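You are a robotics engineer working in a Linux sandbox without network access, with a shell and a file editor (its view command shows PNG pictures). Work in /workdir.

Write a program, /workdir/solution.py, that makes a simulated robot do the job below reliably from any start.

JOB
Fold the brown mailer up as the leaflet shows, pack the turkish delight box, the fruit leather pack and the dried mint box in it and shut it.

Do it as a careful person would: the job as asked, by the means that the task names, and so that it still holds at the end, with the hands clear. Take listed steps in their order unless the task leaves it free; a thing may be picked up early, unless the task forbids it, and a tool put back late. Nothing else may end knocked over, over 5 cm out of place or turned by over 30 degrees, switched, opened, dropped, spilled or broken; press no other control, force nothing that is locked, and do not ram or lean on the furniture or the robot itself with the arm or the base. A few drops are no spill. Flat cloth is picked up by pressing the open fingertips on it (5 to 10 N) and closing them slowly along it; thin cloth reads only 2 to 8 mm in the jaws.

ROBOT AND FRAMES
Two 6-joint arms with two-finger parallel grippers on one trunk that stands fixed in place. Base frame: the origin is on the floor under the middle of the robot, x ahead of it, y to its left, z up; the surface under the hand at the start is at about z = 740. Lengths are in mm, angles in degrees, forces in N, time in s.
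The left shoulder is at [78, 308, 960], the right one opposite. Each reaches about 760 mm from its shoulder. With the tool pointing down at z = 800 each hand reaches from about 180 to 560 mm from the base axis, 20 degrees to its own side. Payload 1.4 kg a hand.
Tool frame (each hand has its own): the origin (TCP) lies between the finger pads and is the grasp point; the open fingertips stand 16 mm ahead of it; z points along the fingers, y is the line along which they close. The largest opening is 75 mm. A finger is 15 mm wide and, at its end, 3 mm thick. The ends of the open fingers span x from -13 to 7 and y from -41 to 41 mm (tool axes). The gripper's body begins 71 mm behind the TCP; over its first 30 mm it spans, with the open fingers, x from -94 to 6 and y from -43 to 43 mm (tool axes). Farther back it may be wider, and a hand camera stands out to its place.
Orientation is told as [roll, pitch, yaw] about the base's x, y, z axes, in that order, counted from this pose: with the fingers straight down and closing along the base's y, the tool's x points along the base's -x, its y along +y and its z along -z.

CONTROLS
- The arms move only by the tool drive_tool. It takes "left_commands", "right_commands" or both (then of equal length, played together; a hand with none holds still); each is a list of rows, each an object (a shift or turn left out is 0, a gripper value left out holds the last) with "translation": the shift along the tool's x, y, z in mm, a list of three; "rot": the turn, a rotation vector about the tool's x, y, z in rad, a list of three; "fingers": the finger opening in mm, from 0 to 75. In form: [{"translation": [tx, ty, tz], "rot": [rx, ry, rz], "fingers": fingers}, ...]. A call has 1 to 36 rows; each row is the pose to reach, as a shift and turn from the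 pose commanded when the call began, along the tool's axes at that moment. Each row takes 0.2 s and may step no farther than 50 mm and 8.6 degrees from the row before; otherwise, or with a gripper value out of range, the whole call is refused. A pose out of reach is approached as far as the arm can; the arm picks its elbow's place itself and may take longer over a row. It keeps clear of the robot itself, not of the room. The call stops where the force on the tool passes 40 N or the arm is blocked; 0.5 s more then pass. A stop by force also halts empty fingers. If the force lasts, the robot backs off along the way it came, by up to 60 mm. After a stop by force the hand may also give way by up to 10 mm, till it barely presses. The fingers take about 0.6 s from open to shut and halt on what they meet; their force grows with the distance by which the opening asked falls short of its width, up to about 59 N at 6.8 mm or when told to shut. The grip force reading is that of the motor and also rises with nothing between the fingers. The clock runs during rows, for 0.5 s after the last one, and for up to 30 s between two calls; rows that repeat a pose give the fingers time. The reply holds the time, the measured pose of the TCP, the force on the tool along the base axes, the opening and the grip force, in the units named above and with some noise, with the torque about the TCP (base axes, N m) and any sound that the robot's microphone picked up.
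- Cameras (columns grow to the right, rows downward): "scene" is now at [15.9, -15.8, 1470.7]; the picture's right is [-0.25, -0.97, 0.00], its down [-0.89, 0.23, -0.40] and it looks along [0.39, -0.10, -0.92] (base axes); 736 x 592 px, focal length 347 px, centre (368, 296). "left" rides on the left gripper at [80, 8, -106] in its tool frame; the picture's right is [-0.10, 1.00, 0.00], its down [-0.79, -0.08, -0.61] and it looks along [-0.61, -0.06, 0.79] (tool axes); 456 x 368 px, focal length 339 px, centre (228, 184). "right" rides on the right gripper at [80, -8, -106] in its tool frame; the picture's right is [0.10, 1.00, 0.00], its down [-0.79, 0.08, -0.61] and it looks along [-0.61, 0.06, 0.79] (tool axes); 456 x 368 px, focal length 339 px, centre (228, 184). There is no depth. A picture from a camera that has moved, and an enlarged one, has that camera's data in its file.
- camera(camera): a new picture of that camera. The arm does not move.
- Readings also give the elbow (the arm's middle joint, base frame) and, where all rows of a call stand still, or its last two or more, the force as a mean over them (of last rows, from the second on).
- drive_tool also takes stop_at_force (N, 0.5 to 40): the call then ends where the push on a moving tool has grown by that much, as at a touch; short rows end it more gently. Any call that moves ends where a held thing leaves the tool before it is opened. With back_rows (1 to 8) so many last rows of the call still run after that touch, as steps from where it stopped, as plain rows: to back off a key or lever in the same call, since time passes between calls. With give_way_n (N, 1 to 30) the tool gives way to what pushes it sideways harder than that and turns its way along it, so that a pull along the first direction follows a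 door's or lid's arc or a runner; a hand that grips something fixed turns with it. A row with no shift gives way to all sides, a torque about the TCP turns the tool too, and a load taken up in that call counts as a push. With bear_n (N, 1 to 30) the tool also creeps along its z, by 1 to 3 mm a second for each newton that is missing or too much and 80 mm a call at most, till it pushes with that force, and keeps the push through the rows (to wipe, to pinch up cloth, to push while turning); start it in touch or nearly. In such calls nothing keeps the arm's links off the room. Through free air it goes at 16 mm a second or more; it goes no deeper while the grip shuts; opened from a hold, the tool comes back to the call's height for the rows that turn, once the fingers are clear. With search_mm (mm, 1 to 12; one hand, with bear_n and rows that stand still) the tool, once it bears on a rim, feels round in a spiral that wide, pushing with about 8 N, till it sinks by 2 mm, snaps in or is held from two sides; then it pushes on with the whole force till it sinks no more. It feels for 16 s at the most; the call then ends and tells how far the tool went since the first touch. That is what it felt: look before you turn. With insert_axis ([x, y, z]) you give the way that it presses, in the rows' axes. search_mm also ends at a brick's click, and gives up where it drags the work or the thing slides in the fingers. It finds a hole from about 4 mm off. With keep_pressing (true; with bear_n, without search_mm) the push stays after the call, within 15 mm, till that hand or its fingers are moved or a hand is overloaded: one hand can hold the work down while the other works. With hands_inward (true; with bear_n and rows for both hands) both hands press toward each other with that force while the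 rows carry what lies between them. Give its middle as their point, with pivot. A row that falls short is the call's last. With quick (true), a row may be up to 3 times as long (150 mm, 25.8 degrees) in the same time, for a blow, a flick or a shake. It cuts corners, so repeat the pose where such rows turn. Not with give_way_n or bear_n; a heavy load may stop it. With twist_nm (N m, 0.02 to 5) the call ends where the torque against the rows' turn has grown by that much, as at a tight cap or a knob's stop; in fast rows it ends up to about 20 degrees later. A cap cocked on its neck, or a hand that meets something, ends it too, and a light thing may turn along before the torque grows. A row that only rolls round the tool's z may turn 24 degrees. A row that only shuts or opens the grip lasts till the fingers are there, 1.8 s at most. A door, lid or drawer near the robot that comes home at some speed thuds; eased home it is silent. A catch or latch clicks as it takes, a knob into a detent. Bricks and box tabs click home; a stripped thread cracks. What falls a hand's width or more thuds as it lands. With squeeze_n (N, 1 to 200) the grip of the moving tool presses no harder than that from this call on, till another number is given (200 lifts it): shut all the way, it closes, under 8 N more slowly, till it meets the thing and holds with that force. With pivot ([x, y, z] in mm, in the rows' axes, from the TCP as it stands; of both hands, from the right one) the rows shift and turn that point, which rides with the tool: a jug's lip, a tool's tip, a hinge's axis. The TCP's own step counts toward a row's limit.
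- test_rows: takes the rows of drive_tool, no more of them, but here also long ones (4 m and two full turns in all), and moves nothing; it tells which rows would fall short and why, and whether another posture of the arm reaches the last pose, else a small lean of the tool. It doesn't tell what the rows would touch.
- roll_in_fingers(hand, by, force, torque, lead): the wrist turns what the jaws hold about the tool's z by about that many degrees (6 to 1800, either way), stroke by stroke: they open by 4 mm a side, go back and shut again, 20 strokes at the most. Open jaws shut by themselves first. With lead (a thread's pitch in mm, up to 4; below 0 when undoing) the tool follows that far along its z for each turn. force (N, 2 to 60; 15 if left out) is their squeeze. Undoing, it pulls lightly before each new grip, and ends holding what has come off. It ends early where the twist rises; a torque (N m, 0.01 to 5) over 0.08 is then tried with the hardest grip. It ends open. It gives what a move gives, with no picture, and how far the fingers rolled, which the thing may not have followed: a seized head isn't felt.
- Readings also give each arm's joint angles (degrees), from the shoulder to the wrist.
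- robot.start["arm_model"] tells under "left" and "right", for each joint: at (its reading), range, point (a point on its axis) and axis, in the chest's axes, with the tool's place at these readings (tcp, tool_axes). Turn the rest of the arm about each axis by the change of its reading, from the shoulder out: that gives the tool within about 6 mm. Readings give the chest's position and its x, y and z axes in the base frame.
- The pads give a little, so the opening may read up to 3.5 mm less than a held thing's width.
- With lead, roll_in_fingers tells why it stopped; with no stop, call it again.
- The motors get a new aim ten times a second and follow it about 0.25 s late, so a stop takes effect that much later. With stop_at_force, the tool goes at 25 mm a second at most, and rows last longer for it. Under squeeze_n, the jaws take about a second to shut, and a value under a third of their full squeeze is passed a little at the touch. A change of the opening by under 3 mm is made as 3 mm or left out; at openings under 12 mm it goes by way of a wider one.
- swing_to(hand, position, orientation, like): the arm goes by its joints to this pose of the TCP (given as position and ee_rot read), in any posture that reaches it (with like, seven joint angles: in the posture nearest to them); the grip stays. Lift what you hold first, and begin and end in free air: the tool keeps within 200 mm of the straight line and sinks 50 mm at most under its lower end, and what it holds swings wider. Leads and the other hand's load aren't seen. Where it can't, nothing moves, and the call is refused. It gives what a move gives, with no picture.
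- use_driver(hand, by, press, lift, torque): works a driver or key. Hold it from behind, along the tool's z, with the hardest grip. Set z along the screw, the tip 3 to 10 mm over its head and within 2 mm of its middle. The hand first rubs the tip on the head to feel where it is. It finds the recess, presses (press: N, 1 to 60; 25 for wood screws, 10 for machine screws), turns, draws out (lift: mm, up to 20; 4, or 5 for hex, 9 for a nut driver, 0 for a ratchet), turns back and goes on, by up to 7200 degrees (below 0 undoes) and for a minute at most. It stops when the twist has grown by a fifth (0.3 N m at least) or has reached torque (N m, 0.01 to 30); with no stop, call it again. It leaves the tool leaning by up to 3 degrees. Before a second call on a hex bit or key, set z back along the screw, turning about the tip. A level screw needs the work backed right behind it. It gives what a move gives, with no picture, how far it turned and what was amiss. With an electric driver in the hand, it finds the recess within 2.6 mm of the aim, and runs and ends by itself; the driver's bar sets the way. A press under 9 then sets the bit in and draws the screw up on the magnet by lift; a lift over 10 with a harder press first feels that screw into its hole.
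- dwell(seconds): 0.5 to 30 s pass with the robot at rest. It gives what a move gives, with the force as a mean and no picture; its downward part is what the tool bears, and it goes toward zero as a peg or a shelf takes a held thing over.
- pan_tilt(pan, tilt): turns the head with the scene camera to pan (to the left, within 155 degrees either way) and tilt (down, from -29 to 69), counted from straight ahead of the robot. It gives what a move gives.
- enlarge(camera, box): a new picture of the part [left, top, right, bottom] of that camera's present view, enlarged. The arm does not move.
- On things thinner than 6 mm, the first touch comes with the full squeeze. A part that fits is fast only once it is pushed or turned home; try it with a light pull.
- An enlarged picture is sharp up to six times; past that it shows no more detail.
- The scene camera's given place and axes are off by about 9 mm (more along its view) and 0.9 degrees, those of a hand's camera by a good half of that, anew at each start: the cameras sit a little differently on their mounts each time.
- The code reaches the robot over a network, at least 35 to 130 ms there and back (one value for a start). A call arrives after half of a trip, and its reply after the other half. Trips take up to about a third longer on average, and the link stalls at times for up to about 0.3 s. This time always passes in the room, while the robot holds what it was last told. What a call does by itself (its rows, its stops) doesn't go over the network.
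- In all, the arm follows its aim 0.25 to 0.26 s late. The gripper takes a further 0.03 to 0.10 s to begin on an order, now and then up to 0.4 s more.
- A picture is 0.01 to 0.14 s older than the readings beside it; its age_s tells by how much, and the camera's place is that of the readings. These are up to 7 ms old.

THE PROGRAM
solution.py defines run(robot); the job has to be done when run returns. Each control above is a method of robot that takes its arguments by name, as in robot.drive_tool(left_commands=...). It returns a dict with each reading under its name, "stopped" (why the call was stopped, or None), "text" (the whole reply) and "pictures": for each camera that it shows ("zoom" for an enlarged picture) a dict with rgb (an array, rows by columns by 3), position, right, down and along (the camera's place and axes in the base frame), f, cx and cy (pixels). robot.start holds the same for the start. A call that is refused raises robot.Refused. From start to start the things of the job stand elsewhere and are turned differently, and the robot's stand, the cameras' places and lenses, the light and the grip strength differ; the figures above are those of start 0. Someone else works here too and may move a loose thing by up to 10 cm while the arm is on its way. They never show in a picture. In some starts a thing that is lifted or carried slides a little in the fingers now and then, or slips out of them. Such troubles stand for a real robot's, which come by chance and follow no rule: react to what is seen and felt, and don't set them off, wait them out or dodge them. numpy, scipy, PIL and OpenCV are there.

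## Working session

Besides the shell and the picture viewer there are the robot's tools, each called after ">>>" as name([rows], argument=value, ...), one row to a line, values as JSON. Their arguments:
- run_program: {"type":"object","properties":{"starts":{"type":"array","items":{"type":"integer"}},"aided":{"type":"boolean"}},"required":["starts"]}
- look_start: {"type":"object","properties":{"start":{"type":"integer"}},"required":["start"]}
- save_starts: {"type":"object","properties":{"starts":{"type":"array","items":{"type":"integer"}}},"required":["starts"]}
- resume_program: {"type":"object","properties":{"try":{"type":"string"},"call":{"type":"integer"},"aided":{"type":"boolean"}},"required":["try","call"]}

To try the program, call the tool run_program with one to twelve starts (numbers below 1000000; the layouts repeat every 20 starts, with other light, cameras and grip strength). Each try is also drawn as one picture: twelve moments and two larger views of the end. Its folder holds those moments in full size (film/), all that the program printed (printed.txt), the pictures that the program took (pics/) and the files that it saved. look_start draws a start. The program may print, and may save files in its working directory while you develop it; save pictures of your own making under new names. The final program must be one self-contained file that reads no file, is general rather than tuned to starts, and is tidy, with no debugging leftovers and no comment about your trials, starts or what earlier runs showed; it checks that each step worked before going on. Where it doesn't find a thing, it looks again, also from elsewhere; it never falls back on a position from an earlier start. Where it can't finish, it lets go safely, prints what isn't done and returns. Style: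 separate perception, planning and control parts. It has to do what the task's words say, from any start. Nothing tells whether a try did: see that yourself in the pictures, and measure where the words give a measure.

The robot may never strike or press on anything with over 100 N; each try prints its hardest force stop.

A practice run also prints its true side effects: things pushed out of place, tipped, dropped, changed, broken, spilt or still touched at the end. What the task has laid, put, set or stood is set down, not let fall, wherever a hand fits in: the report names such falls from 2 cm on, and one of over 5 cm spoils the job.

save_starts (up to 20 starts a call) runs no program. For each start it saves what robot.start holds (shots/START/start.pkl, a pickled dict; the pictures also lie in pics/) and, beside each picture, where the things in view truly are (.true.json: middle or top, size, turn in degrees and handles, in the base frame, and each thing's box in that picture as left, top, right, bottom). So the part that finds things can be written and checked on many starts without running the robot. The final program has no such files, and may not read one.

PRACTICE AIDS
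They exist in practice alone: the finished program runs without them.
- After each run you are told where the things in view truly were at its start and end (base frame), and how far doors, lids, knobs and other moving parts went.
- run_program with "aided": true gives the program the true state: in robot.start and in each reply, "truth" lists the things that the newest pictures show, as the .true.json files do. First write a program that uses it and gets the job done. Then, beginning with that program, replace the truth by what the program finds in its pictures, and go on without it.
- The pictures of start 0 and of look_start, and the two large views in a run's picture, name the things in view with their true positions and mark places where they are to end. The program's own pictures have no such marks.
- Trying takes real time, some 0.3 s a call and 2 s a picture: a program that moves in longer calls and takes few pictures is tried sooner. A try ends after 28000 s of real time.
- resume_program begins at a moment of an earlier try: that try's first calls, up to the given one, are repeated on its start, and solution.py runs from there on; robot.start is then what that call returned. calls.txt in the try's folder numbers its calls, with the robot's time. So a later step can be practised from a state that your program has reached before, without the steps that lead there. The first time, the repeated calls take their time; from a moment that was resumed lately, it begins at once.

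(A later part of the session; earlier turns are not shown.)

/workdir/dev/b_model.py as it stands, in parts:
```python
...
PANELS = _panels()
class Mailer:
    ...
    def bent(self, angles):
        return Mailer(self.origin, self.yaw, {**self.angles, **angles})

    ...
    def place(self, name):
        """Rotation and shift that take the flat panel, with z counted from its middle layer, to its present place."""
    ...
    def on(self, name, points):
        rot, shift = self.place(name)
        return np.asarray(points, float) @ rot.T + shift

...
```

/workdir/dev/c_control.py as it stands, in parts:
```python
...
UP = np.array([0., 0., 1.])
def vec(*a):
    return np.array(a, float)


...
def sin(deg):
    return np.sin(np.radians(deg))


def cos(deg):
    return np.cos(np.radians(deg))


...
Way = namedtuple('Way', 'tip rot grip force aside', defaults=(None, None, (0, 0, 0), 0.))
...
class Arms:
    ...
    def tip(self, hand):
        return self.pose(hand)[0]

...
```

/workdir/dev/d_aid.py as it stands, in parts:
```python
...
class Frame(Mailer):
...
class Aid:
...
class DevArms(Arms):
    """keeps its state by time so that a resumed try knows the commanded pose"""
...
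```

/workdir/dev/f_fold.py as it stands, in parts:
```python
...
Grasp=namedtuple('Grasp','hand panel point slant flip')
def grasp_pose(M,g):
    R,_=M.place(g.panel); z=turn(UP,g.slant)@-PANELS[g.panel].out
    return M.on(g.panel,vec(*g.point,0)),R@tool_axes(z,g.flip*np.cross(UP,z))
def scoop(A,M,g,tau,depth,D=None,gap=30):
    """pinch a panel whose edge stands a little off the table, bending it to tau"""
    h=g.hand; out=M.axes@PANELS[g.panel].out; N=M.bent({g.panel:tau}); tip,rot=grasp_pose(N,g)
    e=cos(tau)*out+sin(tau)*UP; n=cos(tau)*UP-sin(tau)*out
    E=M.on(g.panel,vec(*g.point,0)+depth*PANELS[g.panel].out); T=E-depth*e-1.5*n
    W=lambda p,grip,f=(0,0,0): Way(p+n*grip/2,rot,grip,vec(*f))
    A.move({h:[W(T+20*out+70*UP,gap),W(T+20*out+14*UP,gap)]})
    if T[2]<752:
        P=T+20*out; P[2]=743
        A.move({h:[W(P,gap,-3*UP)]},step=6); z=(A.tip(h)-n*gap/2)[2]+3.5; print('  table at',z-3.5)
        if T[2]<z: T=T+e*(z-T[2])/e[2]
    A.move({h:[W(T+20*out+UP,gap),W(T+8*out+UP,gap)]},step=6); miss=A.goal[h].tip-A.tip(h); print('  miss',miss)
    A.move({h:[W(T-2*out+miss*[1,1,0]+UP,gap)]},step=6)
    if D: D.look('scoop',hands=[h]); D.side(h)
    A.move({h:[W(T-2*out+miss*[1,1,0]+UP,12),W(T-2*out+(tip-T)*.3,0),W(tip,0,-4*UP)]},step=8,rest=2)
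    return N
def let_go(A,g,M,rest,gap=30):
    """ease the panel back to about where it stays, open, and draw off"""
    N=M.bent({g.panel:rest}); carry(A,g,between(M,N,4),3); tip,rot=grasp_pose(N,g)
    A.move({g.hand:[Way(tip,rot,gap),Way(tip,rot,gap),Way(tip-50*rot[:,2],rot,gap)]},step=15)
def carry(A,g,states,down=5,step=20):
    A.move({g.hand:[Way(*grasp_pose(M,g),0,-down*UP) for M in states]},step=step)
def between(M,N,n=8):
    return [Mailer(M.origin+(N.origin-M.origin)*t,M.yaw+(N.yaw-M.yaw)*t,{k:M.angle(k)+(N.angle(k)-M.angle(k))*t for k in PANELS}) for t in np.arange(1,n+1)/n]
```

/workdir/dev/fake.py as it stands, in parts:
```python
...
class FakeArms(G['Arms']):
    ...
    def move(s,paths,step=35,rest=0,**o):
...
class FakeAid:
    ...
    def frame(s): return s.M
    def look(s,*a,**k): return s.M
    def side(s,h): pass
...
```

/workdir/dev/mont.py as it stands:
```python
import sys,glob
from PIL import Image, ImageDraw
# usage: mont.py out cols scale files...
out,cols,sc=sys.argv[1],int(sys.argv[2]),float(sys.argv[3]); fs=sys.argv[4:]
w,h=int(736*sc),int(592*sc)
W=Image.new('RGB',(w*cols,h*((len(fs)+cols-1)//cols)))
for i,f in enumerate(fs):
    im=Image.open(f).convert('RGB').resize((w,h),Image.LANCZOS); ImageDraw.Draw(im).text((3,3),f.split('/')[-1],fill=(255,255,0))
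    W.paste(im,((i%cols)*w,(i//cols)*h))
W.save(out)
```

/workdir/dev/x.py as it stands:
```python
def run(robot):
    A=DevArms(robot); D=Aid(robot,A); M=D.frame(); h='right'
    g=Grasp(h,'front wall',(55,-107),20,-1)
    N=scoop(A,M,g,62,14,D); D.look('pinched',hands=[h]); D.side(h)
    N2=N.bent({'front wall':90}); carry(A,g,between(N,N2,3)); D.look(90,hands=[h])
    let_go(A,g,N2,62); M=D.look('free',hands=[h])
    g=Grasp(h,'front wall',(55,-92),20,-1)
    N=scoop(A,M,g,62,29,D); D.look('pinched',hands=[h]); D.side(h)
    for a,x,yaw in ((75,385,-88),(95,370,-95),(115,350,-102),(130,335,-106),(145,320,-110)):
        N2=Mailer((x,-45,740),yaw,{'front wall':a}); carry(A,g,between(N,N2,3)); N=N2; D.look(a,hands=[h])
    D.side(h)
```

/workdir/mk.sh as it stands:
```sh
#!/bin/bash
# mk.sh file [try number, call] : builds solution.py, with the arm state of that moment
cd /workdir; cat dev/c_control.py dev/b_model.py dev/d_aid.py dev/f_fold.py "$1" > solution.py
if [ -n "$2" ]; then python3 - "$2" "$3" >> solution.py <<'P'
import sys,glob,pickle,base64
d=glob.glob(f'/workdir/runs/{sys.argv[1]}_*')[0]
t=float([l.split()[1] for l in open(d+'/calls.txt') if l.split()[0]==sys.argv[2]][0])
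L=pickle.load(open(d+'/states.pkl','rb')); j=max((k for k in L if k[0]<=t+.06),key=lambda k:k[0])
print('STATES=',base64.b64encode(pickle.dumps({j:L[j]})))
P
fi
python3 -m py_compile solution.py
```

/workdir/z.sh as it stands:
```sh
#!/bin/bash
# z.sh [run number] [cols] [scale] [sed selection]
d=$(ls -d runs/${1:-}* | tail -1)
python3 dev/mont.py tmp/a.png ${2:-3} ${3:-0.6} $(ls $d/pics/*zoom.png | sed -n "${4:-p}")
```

>>> resume_program(try="023_start7", call=37, aided=true)

```text
start 7: the program crashed; ended at 48 s after 4 calls; force stops 1, the hardest at 44 N; side effects: parcel front is still touched; picture: runs/028_start7/film.png
truly, at the start (base frame, mm): brown mailer middle [322.0, -32.0, 741.0], turned -76.0 degrees; turkish delight box middle [512.0, 265.0, 751.0], turned 23.0 degrees; brown mailer inside top [326.0, -31.0, 743.0], turned -76.0 degrees; fruit leather pack middle [563.0, 176.0, 749.0], turned 8.0 degrees; dried mint box middle [366.0, 329.0, 749.0], turned 113.0 degrees; brown mailer right outer wall middle [352.0, -155.0, 741.0], turned to -0.0 degrees (shut 90.0, open 0.0); brown mailer front wall middle [236.0, -53.0, 741.0], turned to 0.0 degrees (shut 90.0, open 0.0); brown mailer back wall middle [409.0, -11.0, 741.0], turned to -0.0 degrees (shut 90.0, open 0.0); brown mailer right front ear middle [265.0, -165.0, 741.0], turned to -0.0 degrees (shut 90.0, open 0.0); brown mailer right back ear middle [435.0, -123.0, 741.0], turned to 0.0 degrees (shut 90.0, open 0.0); brown mailer right wall top middle [361.0, -189.0, 741.0], turned to 0.0 degrees (shut 90.0, open 0.0); brown mailer right inner wall middle [369.0, -224.0, 741.0], turned to 0.0 degrees (shut 90.0, open 0.0); brown mailer left outer wall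 middle [293.0, 90.0, 741.0], turned to -0.0 degrees (shut 90.0, open 0.0); brown mailer left inner wall middle [276.0, 159.0, 741.0], turned to 0.0 degrees (shut 90.0, open 0.0); brown mailer left front ear middle [210.0, 59.0, 741.0], turned to -0.0 degrees (shut 90.0, open 0.0); brown mailer left back ear middle [380.0, 100.0, 741.0], turned to 0.0 degrees (shut 90.0, open 0.0)
truly, at the end (base frame, mm): brown mailer middle [395.0, -49.0, 742.0], turned -85.0 degrees; turkish delight box middle [512.0, 265.0, 751.0], turned 23.0 degrees; brown mailer inside top [399.0, -49.0, 743.0], turned -85.0 degrees; fruit leather pack middle [563.0, 176.0, 749.0], turned 8.0 degrees; dried mint box middle [366.0, 329.0, 749.0], turned 113.0 degrees; brown mailer right front ear middle [318.0, -171.0, 746.0], turned to 0.0 degrees (shut 90.0, open 0.0); brown mailer front wall middle [307.0, -57.0, 746.0], turned to 8.9 degrees (shut 90.0, open 0.0); brown mailer right outer wall middle [406.0, -175.0, 742.0], turned to 0.2 degrees (shut 90.0, open 0.0); brown mailer left inner wall middle [379.0, 147.0, 742.0], turned to -0.0 degrees (shut 90.0, open 0.0); brown mailer right wall top middle [409.0, -211.0, 742.0], turned to 0.1 degrees (shut 90.0, open 0.0); brown mailer left wall top middle [381.0, 112.0, 742.0], turned to 0.1 degrees (shut 90.0, open 0.0); brown mailer right inner wall middle [411.0, -246.0, 742.0], turned to -0.0 degrees (shut 90.0, open 0.0); brown mailer left front ear middle [298.0, 58.0, 746.0], turned to 0.0 degrees (shut 90.0, open 0.0); brown mailer left outer wall middle [384.0, 76.0, 742.0], turned to 0.1 degrees (shut 90.0, open 0.0); brown mailer left back ear middle [473.0, 73.0, 742.0], turned to 0.0 degrees (shut 90.0, open 0.0); brown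 mailer right back ear middle [492.0, -157.0, 742.0], turned to 0.0 degrees (shut 90.0, open 0.0)
truly, parts that move: brown mailer right outer wall turns from 90 (shut) to 0 (open) degrees: -0 at the start, -0 to 0.2 on the way, 0.2 at the end; brown mailer front wall turns from 90 (shut) to 0 (open) degrees: 0 at the start, 0 to 15.4 on the way, 8.9 at the end; brown mailer back wall turns from 90 (shut) to 0 (open) degrees: -0 at the start, -0 to -0 on the way, -0 at the end; brown mailer right front ear turns from 90 (shut) to 0 (open) degrees: -0 at the start, -0 to -0 on the way, 0 at the end; brown mailer right back ear turns from 90 (shut) to 0 (open) degrees: 0 at the start, 0 to 0 on the way, 0 at the end; brown mailer right wall top turns from 90 (shut) to 0 (open) degrees: 0 at the start, 0 to 0.1 on the way, 0.1 at the end; brown mailer right inner wall turns from 90 (shut) to 0 (open) degrees: 0 at the start, 0 to 0 on the way, -0 at the end; brown mailer left outer wall turns from 90 (shut) to 0 (open) degrees: -0 at the start, -0 to 0.1 on the way, 0.1 at the end
state 42.0 42.1 0.2
  table at 744.0412926798159
  miss [16.7  8.3  4.9]
!!! stopped in row 4 (right hand): the force on the tool passed its limit at 44 N (the readings are from after the stop); the commanded pose is now the measured one ["right joints allow a turn about the tool's z of: [50.0, -20.0]", 'stops so far: 1, the hardest at 44 N', 'stopped in row 4 (right hand): the force on the tool passed its limit at 44 N (the readings are from after the stop); the commanded pose is now the measured one']
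Traceback (most recent call last):
  File "solution.py", line 437, in run
    N=scoop(A,M,g,62,14,D); D.look('pinched',hands=[h]); D.side(h)
  File "solution.py", line 422, in scoop
    A.move({h:[W(T-2*out+miss*[1,1,0]+UP,gap)]},step=6)
    ~~~~~~^^^^^^^^^^^^^^^^^^^^^^^^^^^^^^^^^^^^^^^^^^^^^
  File "solution.py", line 209, in move
    self.after(ends)
    ~~~~~~~~~~^^^^^^
  File "solution.py", line 337, in after
    super().after(ends)
    ~~~~~~~~~~~~~^^^^^^
  File "solution.py", line 218, in after
    raise Failure('stopped')
<run_path>.Failure: stopped
```

```bash
cd /workdir && sed -i 's/def scoop(A,M,g,tau,depth,D=None,gap=30)/def scoop(A,M,g,tau,depth,D=None,gap=64)/; s/T+20\*out/T+14*out/g; s/T+8\*out/T+6*out/' dev/f_fold.py && ./mk.sh dev/x.py 023 37
```

```text
(no output)
```

>>> resume_program(try="023_start7", call=37, aided=true)

```text
start 7: the program crashed; ended at 50 s after 8 calls; force stops 1, the hardest at 43 N; side effects: none; picture: runs/029_start7/film.png
truly, at the start (base frame, mm): brown mailer middle [322.0, -32.0, 741.0], turned -76.0 degrees; turkish delight box middle [512.0, 265.0, 751.0], turned 23.0 degrees; brown mailer inside top [326.0, -31.0, 743.0], turned -76.0 degrees; fruit leather pack middle [563.0, 176.0, 749.0], turned 8.0 degrees; dried mint box middle [366.0, 329.0, 749.0], turned 113.0 degrees; brown mailer right outer wall middle [352.0, -155.0, 741.0], turned to -0.0 degrees (shut 90.0, open 0.0); brown mailer front wall middle [236.0, -53.0, 741.0], turned to 0.0 degrees (shut 90.0, open 0.0); brown mailer back wall middle [409.0, -11.0, 741.0], turned to -0.0 degrees (shut 90.0, open 0.0); brown mailer right front ear middle [265.0, -165.0, 741.0], turned to -0.0 degrees (shut 90.0, open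 0.0); brown mailer right back ear middle [435.0, -123.0, 741.0], turned to 0.0 degrees (shut 90.0, open 0.0); brown mailer right wall top middle [361.0, -189.0, 741.0], turned to 0.0 degrees (shut 90.0, open 0.0); brown mailer right inner wall middle [369.0, -224.0, 741.0], turned to 0.0 degrees (shut 90.0, open 0.0); brown mailer left outer wall middle [293.0, 90.0, 741.0], turned to -0.0 degrees (shut 90.0, open 0.0); brown mailer left inner wall middle [276.0, 159.0, 741.0], turned to 0.0 degrees (shut 90.0, open 0.0); brown mailer left front ear middle [210.0, 59.0, 741.0], turned to -0.0 degrees (shut 90.0, open 0.0); brown mailer left back ear middle [380.0, 100.0, 741.0], turned to 0.0 degrees (shut 90.0, open 0.0)
truly, at the end (base frame, mm): brown mailer middle [392.0, -50.0, 742.0], turned -86.0 degrees; turkish delight box middle [512.0, 265.0, 751.0], turned 23.0 degrees; brown mailer inside top [396.0, -50.0, 743.0], turned -86.0 degrees; fruit leather pack middle [563.0, 176.0, 749.0], turned 8.0 degrees; dried mint box middle [366.0, 329.0, 749.0], turned 113.0 degrees; brown mailer right front ear middle [313.0, -171.0, 748.0], turned to 0.0 degrees (shut 90.0, open 0.0); brown mailer front wall middle [304.0, -57.0, 749.0], turned to 12.6 degrees (shut 90.0, open 0.0); brown mailer right outer wall middle [401.0, -176.0, 742.0], turned to 0.2 degrees (shut 90.0, open 0.0); brown mailer right wall top middle [404.0, -212.0, 742.0], turned to 0.1 degrees (shut 90.0, open 0.0); brown mailer left inner wall middle [377.0, 146.0, 742.0], turned to -0.0 degrees (shut 90.0, open 0.0); brown mailer left wall top middle [380.0, 111.0, 742.0], turned to 0.1 degrees (shut 90.0, open 0.0); brown mailer right inner wall middle [406.0, -247.0, 742.0], turned to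 -0.0 degrees (shut 90.0, open 0.0); brown mailer left front ear middle [297.0, 58.0, 748.0], turned to 0.0 degrees (shut 90.0, open 0.0); brown mailer left outer wall middle [382.0, 75.0, 742.0], turned to 0.1 degrees (shut 90.0, open 0.0); brown mailer right back ear middle [488.0, -159.0, 742.0], turned to 0.0 degrees (shut 90.0, open 0.0); brown mailer back wall middle [481.0, -44.0, 742.0], turned to -0.1 degrees (shut 90.0, open 0.0)
truly, parts that move: brown mailer right outer wall turns from 90 (shut) to 0 (open) degrees: -0 at the start, -0 to 0.2 on the way, 0.2 at the end; brown mailer front wall turns from 90 (shut) to 0 (open) degrees: 0 at the start, 0 to 15.4 on the way, 12.6 at the end; brown mailer back wall turns from 90 (shut) to 0 (open) degrees: -0 at the start, -0.1 to -0 on the way, -0.1 at the end; brown mailer right front ear turns from 90 (shut) to 0 (open) degrees: -0 at the start, -0 to -0 on the way, 0 at the end; brown mailer right back ear turns from 90 (shut) to 0 (open) degrees: 0 at the start, 0 to 0 on the way, 0 at the end; brown mailer right wall top turns from 90 (shut) to 0 (open) degrees: 0 at the start, 0 to 0.1 on the way, 0.1 at the end; brown mailer right inner wall turns from 90 (shut) to 0 (open) degrees: 0 at the start, 0 to 0 on the way, -0 at the end; brown mailer left outer wall turns from 90 (shut) to 0 (open) degrees: -0 at the start, -0 to 0.1 on the way, 0.1 at the end
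state 42.0 42.1 0.2
  table at 743.0152366960465
  miss [14.7  8.5  4.8]
[scoop] F=15 | [395.0, -49.0, 742.0] -85.0 0 | r:[  62.  -104.4   14.1] e[ 14.2 -36.1  -8.4] w64.5 F[ -5.8  19.7 -29.8]
!!! stopped in row 2 (right hand): the force on the tool passed its limit at 43 N (the readings are from after the stop); the commanded pose is now the measured one ["right joints allow a turn about the tool's z of: [70.0, -40.0]", 'stops so far: 1, the hardest at 43 N', 'stopped in row 2 (right hand): the force on the tool passed its limit at 43 N (the readings are from after the stop); the commanded pose is now the measured one']
Traceback (most recent call last):
  File "solution.py", line 437, in run
    N=scoop(A,M,g,62,14,D); D.look('pinched',hands=[h]); D.side(h)
  File "solution.py", line 424, in scoop
    A.move({h:[W(T-2*out+miss*[1,1,0]+UP,12),W(T-2*out+(tip-T)*.3,0),W(tip,0,-4*UP)]},step=8,rest=2)
    ~~~~~~^^^^^^^^^^^^^^^^^^^^^^^^^^^^^^^^^^^^^^^^^^^^^^^^^^^^^^^^^^^^^^^^^^^^^^^^^^^^^^^^^^^^^^^^^^
  File "solution.py", line 209, in move
    self.after(ends)
    ~~~~~~~~~~^^^^^^
  File "solution.py", line 337, in after
    super().after(ends)
    ~~~~~~~~~~~~~^^^^^^
  File "solution.py", line 218, in after
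    raise Failure('stopped')
<run_path>.Failure: stopped
```

```bash
cd /workdir
python3 - <<'E'
s=open('dev/f_fold.py').read()
a=s.index('def scoop'); b=s.index('def let_go')
s=s[:a]+'''def scoop(A,M,g,tau,depth,D=None,gap=46,clear=8):
    """pinch a panel whose edge stands a little off the table, bending it to tau"""
    h=g.hand; out=M.axes@PANELS[g.panel].out; N=M.bent({g.panel:tau}); tip,rot=grasp_pose(N,g); z=rot[:,2]
    e=cos(tau)*out+sin(tau)*UP; n=cos(tau)*UP-sin(tau)*out
    E=M.on(g.panel,vec(*g.point,0)+depth*PANELS[g.panel].out); T=E-depth*e-(1.5+clear)*n
    W=lambda p,grip,f=(0,0,0): Way(p+n*grip/2,rot,grip,vec(*f))
    short=max(0,(743-T[2])/e[2]); T=T+short*e
    A.move({h:[W(T-80*z,gap),W(T-28*z,gap)]}); miss=A.goal[h].tip-A.tip(h); print('  miss',miss,'short',short)
    A.move({h:[W(T-14*z+miss,gap),W(T+miss,gap,2*z*(short>0))]},step=7)
    if D: D.look('scoop',hands=[h]); D.side(h)
    T=T+miss+(clear+4)*n; tip=tip+short*e
    A.move({h:[W(T,gap-2*clear-8),W(T+(tip-T)*.1,10),W(T+(tip-T)*.3,0),W(tip,0,-4*UP)]},step=8,rest=2)
    return N,g._replace(point=vec(*g.point)+short*PANELS[g.panel].out[:2])
'''+s[b:]
open('dev/f_fold.py','w').write(s)
E
sed -i 's/N=scoop/N,g=scoop/' dev/x.py; ./mk.sh dev/x.py && python3 dev/fake.py 395 -49 -85 "{'front wall':15}"; ./mk.sh dev/x.py 023 37
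```

```text
move 1 scoop:417 PLATE 23 ('right', 'fing', 15)/17
dry run done
```

>>> resume_program(try="023_start7", call=37, aided=true)

```text
start 7: the program ran to its end; ended at 69 s after 31 calls; force stops 0; side effects: parcel front is still touched; picture: runs/030_start7/film.png
truly, at the start (base frame, mm): brown mailer middle [322.0, -32.0, 741.0], turned -76.0 degrees; turkish delight box middle [512.0, 265.0, 751.0], turned 23.0 degrees; brown mailer inside top [326.0, -31.0, 743.0], turned -76.0 degrees; fruit leather pack middle [563.0, 176.0, 749.0], turned 8.0 degrees; dried mint box middle [366.0, 329.0, 749.0], turned 113.0 degrees; brown mailer right outer wall middle [352.0, -155.0, 741.0], turned to -0.0 degrees (shut 90.0, open 0.0); brown mailer front wall middle [236.0, -53.0, 741.0], turned to 0.0 degrees (shut 90.0, open 0.0); brown mailer back wall middle [409.0, -11.0, 741.0], turned to -0.0 degrees (shut 90.0, open 0.0); brown mailer right front ear middle [265.0, -165.0, 741.0], turned to -0.0 degrees (shut 90.0, open 0.0); brown mailer right back ear middle [435.0, -123.0, 741.0], turned to 0.0 degrees (shut 90.0, open 0.0); brown mailer right wall top middle [361.0, -189.0, 741.0], turned to 0.0 degrees (shut 90.0, open 0.0); brown mailer right inner wall middle [369.0, -224.0, 741.0], turned to 0.0 degrees (shut 90.0, open 0.0); brown mailer left outer wall middle [293.0, 90.0, 741.0], turned to -0.0 degrees (shut 90.0, open 0.0); brown mailer left inner wall middle [276.0, 159.0, 741.0], turned to 0.0 degrees (shut 90.0, open 0.0); brown mailer left front ear middle [210.0, 59.0, 741.0], turned to -0.0 degrees (shut 90.0, open 0.0); brown mailer left back ear middle [380.0, 100.0, 741.0], turned to 0.0 degrees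 (shut 90.0, open 0.0)
truly, at the end (base frame, mm): brown mailer middle [339.0, -38.0, 741.0], turned -108.0 degrees; turkish delight box middle [512.0, 265.0, 751.0], turned 23.0 degrees; brown mailer inside top [343.0, -39.0, 743.0], turned -108.0 degrees; fruit leather pack middle [563.0, 176.0, 749.0], turned 8.0 degrees; dried mint box middle [366.0, 329.0, 749.0], turned 113.0 degrees; brown mailer right front ear middle [270.0, -136.0, 763.0], turned to -4.7 degrees (shut 90.0, open 0.0); brown mailer front wall middle [309.0, -28.0, 763.0], turned to 139.3 degrees (shut 90.0, open 0.0); brown mailer right outer wall middle [299.0, -158.0, 741.0], turned to 0.0 degrees (shut 90.0, open 0.0); brown mailer right wall top middle [288.0, -192.0, 742.0], turned to 0.0 degrees (shut 90.0, open 0.0); brown mailer right back ear middle [386.0, -175.0, 742.0], turned to 0.2 degrees (shut 90.0, open 0.0); brown mailer back wall middle [424.0, -66.0, 741.0], turned to 0.0 degrees (shut 90.0, open 0.0); brown mailer right inner wall middle [277.0, -225.0, 742.0], turned to -0.0 degrees (shut 90.0, open 0.0); brown mailer left inner wall middle [402.0, 149.0, 742.0], turned to -0.0 degrees (shut 90.0, open 0.0); brown mailer left wall top middle [390.0, 115.0, 742.0], turned to 0.1 degrees (shut 90.0, open 0.0); brown mailer left front ear middle [343.0, 82.0, 763.0], turned to -4.7 degrees (shut 90.0, open 0.0); brown mailer left outer wall middle [379.0, 81.0, 741.0], turned to -0.0 degrees (shut 90.0, open 0.0)
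truly, parts that move: brown mailer right outer wall turns from 90 (shut) to 0 (open) degrees: -0 at the start, -0 to 0.4 on the way, 0 at the end; brown mailer front wall turns from 90 (shut) to 0 (open) degrees: 0 at the start, 0 to 139.3 on the way, 139.3 at the end; brown mailer back wall turns from 90 (shut) to 0 (open) degrees: -0 at the start, -0 to 2 on the way, 0 at the end; brown mailer right front ear turns from 90 (shut) to 0 (open) degrees: -0 at the start, -4.7 to -0 on the way, -4.7 at the end; brown mailer right back ear turns from 90 (shut) to 0 (open) degrees: 0 at the start, 0 to 0.2 on the way, 0.2 at the end; brown mailer right wall top turns from 90 (shut) to 0 (open) degrees: 0 at the start, 0 to 0.1 on the way, 0 at the end; brown mailer right inner wall turns from 90 (shut) to 0 (open) degrees: 0 at the start, 0 to 0 on the way, -0 at the end; brown mailer left outer wall turns from 90 (shut) to 0 (open) degrees: -0 at the start, -0 to 0.6 on the way, -0 at the end
state 42.0 42.1 0.2
  miss [ 0.3 -0.7 -0.8] short 1.3510162757559425
[scoop] F=15 | [395.0, -49.0, 742.0] -85.0 0 | r:[  53.9 -101.7   15.3] e[-1.9 -1.1  2.3] w46.4 F[-1.8  4.8 -6.9]
[pinched] B=2 F=58 | [401.0, -46.0, 744.0] -86.0 2 | r:[ 53.4 -82.3  51.1] e[-5.6  3.8  3.8] w2.4 F[ 0.7  0.9 -5.4]
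[90] F=89 | [401.0, -45.0, 742.0] -86.0 0 | r:[ 55.4 -58.2  52.4] e[-4.1  3.6 -0.9] w2.4 F[ 1.4 -0.2 -4.3]
[free] F=43 | [401.0, -50.0, 742.0] -85.0 0 | r:[  71.  -109.6   88.2] e[ 0.5 -0.8 -0.5] w30.0 F[ 0.2 -0.3  0.5]
  miss [ 0.6 -3.9  0.9] short 0
[scoop] F=43 | [401.0, -50.0, 742.0] -85.0 0 | r:[ 57.1 -77.   25.9] e[-1.9  0.8 -1.3] w45.9 F[ 1.1 -2.4  4.1]
[pinched] F=61 | [403.0, -49.0, 741.0] -87.0 0 | r:[ 57.  -73.   33.6] e[-1.4  0.2  0.8] w2.7 F[-0.1  0.9 -5.1]
[75] F=72 | [394.0, -47.0, 741.0] -90.0 0 | r:[ 55.6 -67.9  35.7] e[ 0.3  4.9 -0.1] w3.0 F[ 0.1 -1.7 -2.6]
[95] F=90 | [389.0, -44.0, 742.0] -95.0 0 | r:[ 57.8 -57.1  36.8] e[ 0.1 15.2 -0. ] w2.7 F[-0.5 -3.  -1.7]
[115] F=108 | [383.0, -42.0, 741.0] -101.0 0 | r:[ 56.1 -49.3  34.2] e[-7.4 25.   0.6] w2.7 F[-0.6 -3.5 -5.3]
[130] F=127 | [354.0, -38.0, 741.0] -105.0 0 | r:[ 57.7 -38.5  28.6] e[-8.4 12.7 -0.1] w2.7 F[ 0.6 -2.1 -5.8]
[145] F=139 lfe=-4 rfe=-4 | [339.0, -38.0, 741.0] -108.0 0 | r:[ 58.1 -33.6  24. ] e[-8.5 11.6  2.1] w3.2 F[ 0.1 -2.5 -5.7]
```

```bash
cd /workdir
cat runs/030_start7/calls.txt | tr '\n' ';'; ./z.sh 030 4 0.45
```

```text
1 2.8 s drive_tool;2 4.4 s drive_tool;3 7.0 s drive_tool;4 9.4 s drive_tool;5 11.1 s drive_tool;6 15.1 s drive_tool;7 16.5 s drive_tool;8 17.7 s drive_tool;9 20.3 s drive_tool;10 20.4 s camera;11 20.6 s enlarge;12 27.0 s drive_tool;13 28.0 s drive_tool;14 28.1 s enlarge;15 28.3 s enlarge;16 29.1 s drive_tool;17 29.1 s enlarge;18 29.3 s enlarge;19 30.1 s drive_tool;20 30.2 s enlarge;21 30.4 s enlarge;22 31.3 s drive_tool;23 31.4 s enlarge;24 31.5 s enlarge;25 32.3 s drive_tool;26 32.4 s enlarge;27 32.5 s enlarge;28 33.3 s drive_tool;29 33.4 s enlarge;30 34.8 s drive_tool;31 34.9 s enlarge;32 36.3 s drive_tool;33 36.4 s enlarge;34 38.3 s drive_tool;35 38.4 s enlarge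;36 42.0 s drive_tool;37 42.1 s enlarge;38 44.1 s drive_tool;39 46.0 s drive_tool;40 46.0 s camera;41 46.1 s enlarge;42 46.3 s enlarge;43 48.9 s drive_tool;44 49.0 s enlarge;45 49.1 s enlarge;46 50.9 s drive_tool;47 51.0 s enlarge;48 53.1 s drive_tool;49 55.1 s drive_tool;50 55.2 s enlarge;51 56.4 s drive_tool;52 58.0 s drive_tool;53 58.1 s enlarge;54 58.2 s enlarge;55 60.5 s drive_tool;56 60.5 s enlarge;57 60.7 s enlarge;58 61.9 s drive_tool;59 62.0 s enlarge;60 63.8 s drive_tool;61 63.9 s enlarge;62 65.8 s drive_tool;63 65.9 s enlarge;64 67.1 s drive_tool;65 67.2 s enlarge;66 68.5 s drive_tool;67 68.5 s enlarge;68 68.7 s enlarge;
```

View /workdir/tmp/a.png

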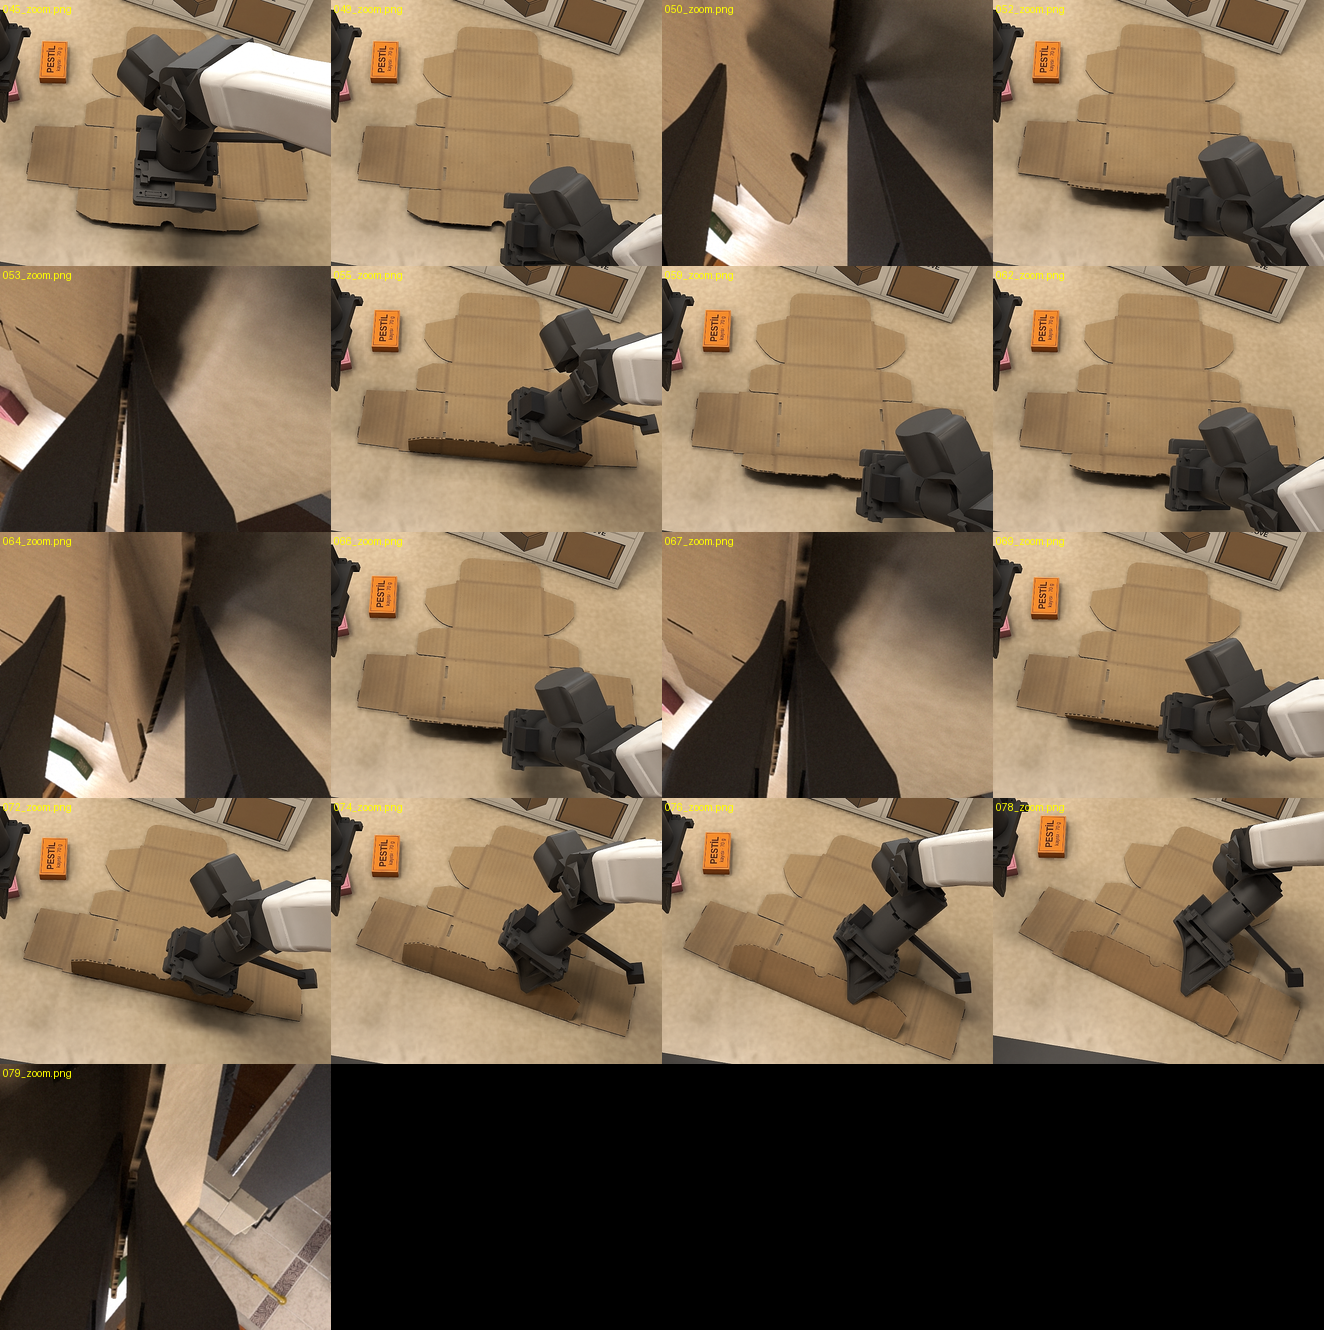

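```bash
cd /workdir && cat > dev/x.py <<'E'
def run(robot):
    A=DevArms(robot); D=Aid(robot,A); M=D.frame(); h='right'
    g=Grasp(h,'front wall',(55,-108.5),20,-1)
    N=Frame(395,-49,-85,{'front wall':90}); N2=Frame(380,-49,-92,{'front wall':125})
    carry(A,g,between(N,N2,6),8); M=D.look(125,hands=[h]); D.side(h)
    rot=A.goal[h].rot; off=A.goal[h].tip-grasp_pose(N2,g)[0]
    for a,f in ((135,14),(145,16),(155,18),(165,20),(175,25)):
        gap=3+13*sin(a-125); tip=grasp_pose(N2.bent({'front wall':a}),g)[0]; n=N2.place('front wall')[0][:,2]
        A.move({h:[Way(tip+n*(gap/2-1.5),rot,gap if a>135 else 0,-f*UP)]},step=8,rest=1); D.look(a,hands=[h])
    D.side(h)
    A.move({h:[Way(grasp_pose(N2.bent({'front wall':145}),g)[0],rot,8,-8*UP),Way(grasp_pose(N2,g)[0],rot,0,-5*UP)]},step=8); D.look('back',hands=[h])
    let_go(A,g,N2,92); D.look('free',hands=[h])
E
./mk.sh dev/x.py && python3 dev/fake.py 395 -49 -85 "{'front wall':15}"; ./mk.sh dev/x.py 030 47
```

```text
dry run done
```

>>> resume_program(try="030_start7", call=47, aided=true)

```text
start 7: the program ran to its end; ended at 68 s after 20 calls; force stops 0; side effects: none; picture: runs/031_start7/film.png
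truly, at the start (base frame, mm): brown mailer middle [322.0, -32.0, 741.0], turned -76.0 degrees; turkish delight box middle [512.0, 265.0, 751.0], turned 23.0 degrees; brown mailer inside top [326.0, -31.0, 743.0], turned -76.0 degrees; fruit leather pack middle [563.0, 176.0, 749.0], turned 8.0 degrees; dried mint box middle [366.0, 329.0, 749.0], turned 113.0 degrees; brown mailer right outer wall middle [352.0, -155.0, 741.0], turned to -0.0 degrees (shut 90.0, open 0.0); brown mailer front wall middle [236.0, -53.0, 741.0], turned to 0.0 degrees (shut 90.0, open 0.0); brown mailer back wall middle [409.0, -11.0, 741.0], turned to -0.0 degrees (shut 90.0, open 0.0); brown mailer right front ear middle [265.0, -165.0, 741.0], turned to -0.0 degrees (shut 90.0, open 0.0); brown mailer right back ear middle [435.0, -123.0, 741.0], turned to 0.0 degrees (shut 90.0, open 0.0); brown mailer right wall top middle [361.0, -189.0, 741.0], turned to 0.0 degrees (shut 90.0, open 0.0); brown mailer right inner wall middle [369.0, -224.0, 741.0], turned to 0.0 degrees (shut 90.0, open 0.0); brown mailer left outer wall middle [293.0, 90.0, 741.0], turned to -0.0 degrees (shut 90.0, open 0.0); brown mailer left inner wall middle [276.0, 159.0, 741.0], turned to 0.0 degrees (shut 90.0, open 0.0); brown mailer left front ear middle [210.0, 59.0, 741.0], turned to -0.0 degrees (shut 90.0, open 0.0); brown mailer left back ear middle [380.0, 100.0, 741.0], turned to 0.0 degrees (shut 90.0, open 0.0)
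truly, at the end (base frame, mm): brown mailer middle [383.0, -52.0, 742.0], turned -91.0 degrees; turkish delight box middle [512.0, 265.0, 751.0], turned 23.0 degrees; brown mailer inside top [387.0, -52.0, 743.0], turned -91.0 degrees; fruit leather pack middle [563.0, 176.0, 749.0], turned 8.0 degrees; dried mint box middle [366.0, 329.0, 749.0], turned 113.0 degrees; brown mailer right front ear middle [316.0, -166.0, 771.0], turned to -0.1 degrees (shut 90.0, open 0.0); brown mailer front wall middle [318.0, -51.0, 772.0], turned to 73.8 degrees (shut 90.0, open 0.0); brown mailer right outer wall middle [381.0, -178.0, 742.0], turned to -0.0 degrees (shut 90.0, open 0.0); brown mailer right wall top middle [381.0, -214.0, 742.0], turned to 0.1 degrees (shut 90.0, open 0.0); brown mailer left inner wall middle [387.0, 145.0, 742.0], turned to -0.0 degrees (shut 90.0, open 0.0); brown mailer left wall top middle [386.0, 110.0, 742.0], turned to 0.1 degrees (shut 90.0, open 0.0); brown mailer right inner wall middle [380.0, -249.0, 742.0], turned to 0.0 degrees (shut 90.0, open 0.0); brown mailer left front ear middle [320.0, 64.0, 771.0], turned to -0.1 degrees (shut 90.0, open 0.0); brown mailer left outer wall middle [386.0, 74.0, 742.0], turned to -0.0 degrees (shut 90.0, open 0.0); brown mailer back wall middle [473.0, -54.0, 742.0], turned to -0.0 degrees (shut 90.0, open 0.0); brown mailer left back ear middle [473.0, 61.0, 742.0], turned to 0.3 degrees (shut 90.0, open 0.0)
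truly, parts that move: brown mailer right outer wall turns from 90 (shut) to 0 (open) degrees: -0 at the start, -0 to 0.4 on the way, -0 at the end; brown mailer front wall turns from 90 (shut) to 0 (open) degrees: 0 at the start, 0 to 131.8 on the way, 73.8 at the end; brown mailer back wall turns from 90 (shut) to 0 (open) degrees: -0 at the start, -0 to 3.3 on the way, -0 at the end; brown mailer right front ear turns from 90 (shut) to 0 (open) degrees: -0 at the start, -0.1 to -0 on the way, -0.1 at the end; brown mailer right back ear turns from 90 (shut) to 0 (open) degrees: 0 at the start, 0 to 0.2 on the way, 0.2 at the end; brown mailer right wall top turns from 90 (shut) to 0 (open) degrees: 0 at the start, 0 to 0.1 on the way, 0.1 at the end; brown mailer right inner wall turns from 90 (shut) to 0 (open) degrees: 0 at the start, -0.1 to 0 on the way, 0 at the end; brown mailer left outer wall turns from 90 (shut) to 0 (open) degrees: -0 at the start, -0 to 0.3 on the way, -0 at the end
state 50.9 51.0 0.3
[125] F=120 | [405.0, -47.0, 741.0] -91.0 0 | r:[ 55.2 -33.   45.3] e[-1.8 19.6  1.2] w2.4 F[-0.9 -3.  -9.1]
[135] F=123 | [405.0, -47.0, 741.0] -91.0 0 | r:[ 55.7 -28.6  41.8] e[-1.4 16.1  4.2] w2.4 F[ -1.2  -2.5 -16.3]
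[145] F=130 | [406.0, -48.0, 741.0] -91.0 0 | r:[ 62.4 -41.7  10.8] e[  6.2  -2.7 -19.2] w8.6 F[  0.    1.4 -10.7]
[155] F=132 | [406.0, -48.0, 741.0] -91.0 0 | r:[ 63.4 -44.5   6.7] e[  7.1 -10.9 -14.9] w8.6 F[ -0.    2.2 -13.2]
[165] F=129 | [406.0, -48.0, 741.0] -91.0 0 | r:[ 63.6 -44.4   5.6] e[  7.2 -14.6  -7. ] w10.0 F[ -0.3   2.  -17.3]
[175] F=128 | [406.0, -48.0, 741.0] -91.0 0 | r:[ 63.7 -44.8   4.6] e[  7.3 -17.3   1.5] w11.6 F[ -0.4   1.5 -23.9]
[back] B=3 F=116 | [413.0, -44.0, 753.0] -91.0 6 | r:[ 59.8 -53.2  28.2] e[ -0.3   7.3 -15.9] w2.2 F[0.7 0.2 1.2]
[free] F=74 | [383.0, -52.0, 742.0] -91.0 0 | r:[ 67.4 -56.1 102. ] e[-0.8  1.2  1.5] w30.5 F[-0.3  0.1 -1.5]
```

```bash
cd /workdir && tail -22 runs/031_start7/calls.txt | tr '\n' ';'; cat > dev/x.py <<'E'
def run(robot):
    A=DevArms(robot); D=Aid(robot,A); M=D.frame(); h='right'
    g=Grasp(h,'front wall',(55,-108.5),20,-1)
    N2=M.bent({'front wall':128}); carry(A,g,[N2],12); M=D.look(128,hands=[h])
    rot=A.goal[h].rot
    A.move({h:[A.goal[h]]},rest=3,squeeze_n=12); D.look('light',hands=[h]); print(A.reading['right_gripper_force'])
    for a,f in ((138,16),(148,18),(158,20),(168,22),(175,25)):
        tip=grasp_pose(N2.bent({'front wall':a}),g)[0]
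        A.move({h:[Way(tip,rot,0,-f*UP)]},step=8,rest=1); D.look(a,hands=[h]); print(A.reading['right_gripper_force'])
    D.side(h)
    A.move({h:[Way(grasp_pose(N2.bent({'front wall':145}),g)[0],rot,0,-12*UP),Way(grasp_pose(N2,g)[0],rot,0,-8*UP)]},step=8); D.look('back',hands=[h])
    let_go(A,g,N2,92); D.look('free',hands=[h])
E
./mk.sh dev/x.py 031 50
```

```text
46 50.9 s drive_tool;47 51.0 s enlarge;48 52.9 s drive_tool;49 53.0 s camera;50 53.1 s enlarge;51 53.2 s enlarge;52 54.6 s drive_tool;53 54.7 s enlarge;54 55.9 s drive_tool;55 56.0 s enlarge;56 57.2 s drive_tool;57 57.3 s enlarge;58 58.6 s drive_tool;59 58.7 s enlarge;60 60.1 s drive_tool;61 60.2 s enlarge;62 60.3 s enlarge;63 63.2 s drive_tool;64 63.3 s enlarge;65 65.8 s drive_tool;66 67.8 s drive_tool;67 67.9 s enlarge;
```

>>> resume_program(try="031_start7", call=50, aided=true)

```text
start 7: the program ran to its end; ended at 71 s after 21 calls; force stops 0; side effects: none; picture: runs/032_start7/film.png
truly, at the start (base frame, mm): brown mailer middle [322.0, -32.0, 741.0], turned -76.0 degrees; turkish delight box middle [512.0, 265.0, 751.0], turned 23.0 degrees; brown mailer inside top [326.0, -31.0, 743.0], turned -76.0 degrees; fruit leather pack middle [563.0, 176.0, 749.0], turned 8.0 degrees; dried mint box middle [366.0, 329.0, 749.0], turned 113.0 degrees; brown mailer right outer wall middle [352.0, -155.0, 741.0], turned to -0.0 degrees (shut 90.0, open 0.0); brown mailer front wall middle [236.0, -53.0, 741.0], turned to 0.0 degrees (shut 90.0, open 0.0); brown mailer back wall middle [409.0, -11.0, 741.0], turned to -0.0 degrees (shut 90.0, open 0.0); brown mailer right front ear middle [265.0, -165.0, 741.0], turned to -0.0 degrees (shut 90.0, open 0.0); brown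 mailer right back ear middle [435.0, -123.0, 741.0], turned to 0.0 degrees (shut 90.0, open 0.0); brown mailer right wall top middle [361.0, -189.0, 741.0], turned to 0.0 degrees (shut 90.0, open 0.0); brown mailer right inner wall middle [369.0, -224.0, 741.0], turned to 0.0 degrees (shut 90.0, open 0.0); brown mailer left outer wall middle [293.0, 90.0, 741.0], turned to -0.0 degrees (shut 90.0, open 0.0); brown mailer left inner wall middle [276.0, 159.0, 741.0], turned to 0.0 degrees (shut 90.0, open 0.0); brown mailer left front ear middle [210.0, 59.0, 741.0], turned to -0.0 degrees (shut 90.0, open 0.0); brown mailer left back ear middle [380.0, 100.0, 741.0], turned to 0.0 degrees (shut 90.0, open 0.0)
truly, at the end (base frame, mm): brown mailer middle [404.0, -48.0, 742.0], turned -91.0 degrees; turkish delight box middle [512.0, 265.0, 751.0], turned 23.0 degrees; brown mailer inside top [408.0, -48.0, 743.0], turned -91.0 degrees; fruit leather pack middle [563.0, 176.0, 749.0], turned 8.0 degrees; dried mint box middle [366.0, 329.0, 749.0], turned 113.0 degrees; brown mailer right front ear middle [339.0, -161.0, 772.0], turned to -11.0 degrees (shut 90.0, open 0.0); brown mailer front wall middle [346.0, -47.0, 774.0], turned to 86.5 degrees (shut 90.0, open 0.0); brown mailer right outer wall middle [402.0, -174.0, 742.0], turned to 0.0 degrees (shut 90.0, open 0.0); brown mailer right wall top middle [401.0, -210.0, 742.0], turned to 0.0 degrees (shut 90.0, open 0.0); brown mailer left inner wall middle [408.0, 149.0, 742.0], turned to -0.0 degrees (shut 90.0, open 0.0); brown mailer right inner wall middle [400.0, -245.0, 742.0], turned to -0.0 degrees (shut 90.0, open 0.0); brown mailer left wall top middle [407.0, 114.0, 742.0], turned to 0.1 degrees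 (shut 90.0, open 0.0); brown mailer left front ear middle [343.0, 68.0, 772.0], turned to -11.0 degrees (shut 90.0, open 0.0); brown mailer left outer wall middle [407.0, 78.0, 742.0], turned to 0.0 degrees (shut 90.0, open 0.0); brown mailer back wall middle [493.0, -50.0, 742.0], turned to -0.0 degrees (shut 90.0, open 0.0); brown mailer left back ear middle [494.0, 65.0, 742.0], turned to 0.3 degrees (shut 90.0, open 0.0)
truly, parts that move: brown mailer right outer wall turns from 90 (shut) to 0 (open) degrees: -0 at the start, -0 to 0.4 on the way, 0 at the end; brown mailer front wall turns from 90 (shut) to 0 (open) degrees: 0 at the start, 0 to 148.6 on the way, 86.5 at the end; brown mailer back wall turns from 90 (shut) to 0 (open) degrees: -0 at the start, -0 to -0 on the way, -0 at the end; brown mailer right front ear turns from 90 (shut) to 0 (open) degrees: -0 at the start, -27.1 to -0 on the way, -11 at the end; brown mailer right back ear turns from 90 (shut) to 0 (open) degrees: 0 at the start, 0 to 0.2 on the way, 0.2 at the end; brown mailer right wall top turns from 90 (shut) to 0 (open) degrees: 0 at the start, 0 to 0 on the way, 0 at the end; brown mailer right inner wall turns from 90 (shut) to 0 (open) degrees: 0 at the start, 0 to 0 on the way, -0 at the end; brown mailer left outer wall turns from 90 (shut) to 0 (open) degrees: -0 at the start, -0 to 0.3 on the way, 0 at the end
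state 52.9 53.1 0.3
[128] F=127 | [405.0, -47.0, 741.0] -91.0 0 | r:[ 56.4 -24.7  40.1] e[ 1.4 -0.2 -2.4] w2.4 F[ -0.2  -0.1 -12.1]
[light] F=129 | [405.0, -47.0, 741.0] -91.0 0 | r:[ 55.9 -23.4  38.9] e[ 0.9  1.  -3.5] w3.0 F[ -0.1  -0.1 -11.5]
14.2
[138] F=136 lfe=-2 rfe=-2 | [405.0, -47.0, 741.0] -91.0 0 | r:[ 56.2 -18.2  33.5] e[ 1.2 -0.4 -2.8] w4.6 F[ -0.1   0.1 -16.1]
15.3
[148] F=139 lfe=-5 rfe=-5 | [405.0, -47.0, 741.0] -91.0 0 | r:[ 56.3 -16.3  30.8] e[ 1.3 -3.9  1.8] w5.4 F[  0.2   0.5 -18. ]
14.0
[158] F=143 lfe=-12 rfe=-12 | [405.0, -47.0, 741.0] -91.0 0 | r:[ 56.  -14.   27.1] e[ 1.  -5.7  6.1] w6.2 F[ -0.1   0.  -22.3]
13.7
[168] F=146 lfe=-20 rfe=-20 | [405.0, -47.0, 741.0] -91.0 0 | r:[ 54.8 -12.8  23.5] e[-0.2 -7.2 11.2] w7.0 F[ -0.3  -0.2 -26. ]
12.1
[175] F=148 lfe=-26 rfe=-26 | [405.0, -47.0, 741.0] -91.0 0 | r:[ 56.3 -10.6  20.8] e[ 1.3 -5.9 14.7] w7.8 F[ -0.7  -0.8 -30.3]
15.3
[back] F=130 lfe=-11 rfe=-11 | [405.0, -47.0, 741.0] -91.0 0 | r:[ 53.8 -25.9  38.7] e[-1.2 -1.4 -3.8] w3.5 F[ 1.   0.8 -5.7]
[free] F=86 lfe=-11 rfe=-11 | [404.0, -48.0, 742.0] -91.0 0 | r:[ 71.2 -50.9 103.3] e[0.1 1.2 2.9] w30.5 F[-0.4  0.3 -2.1]
```

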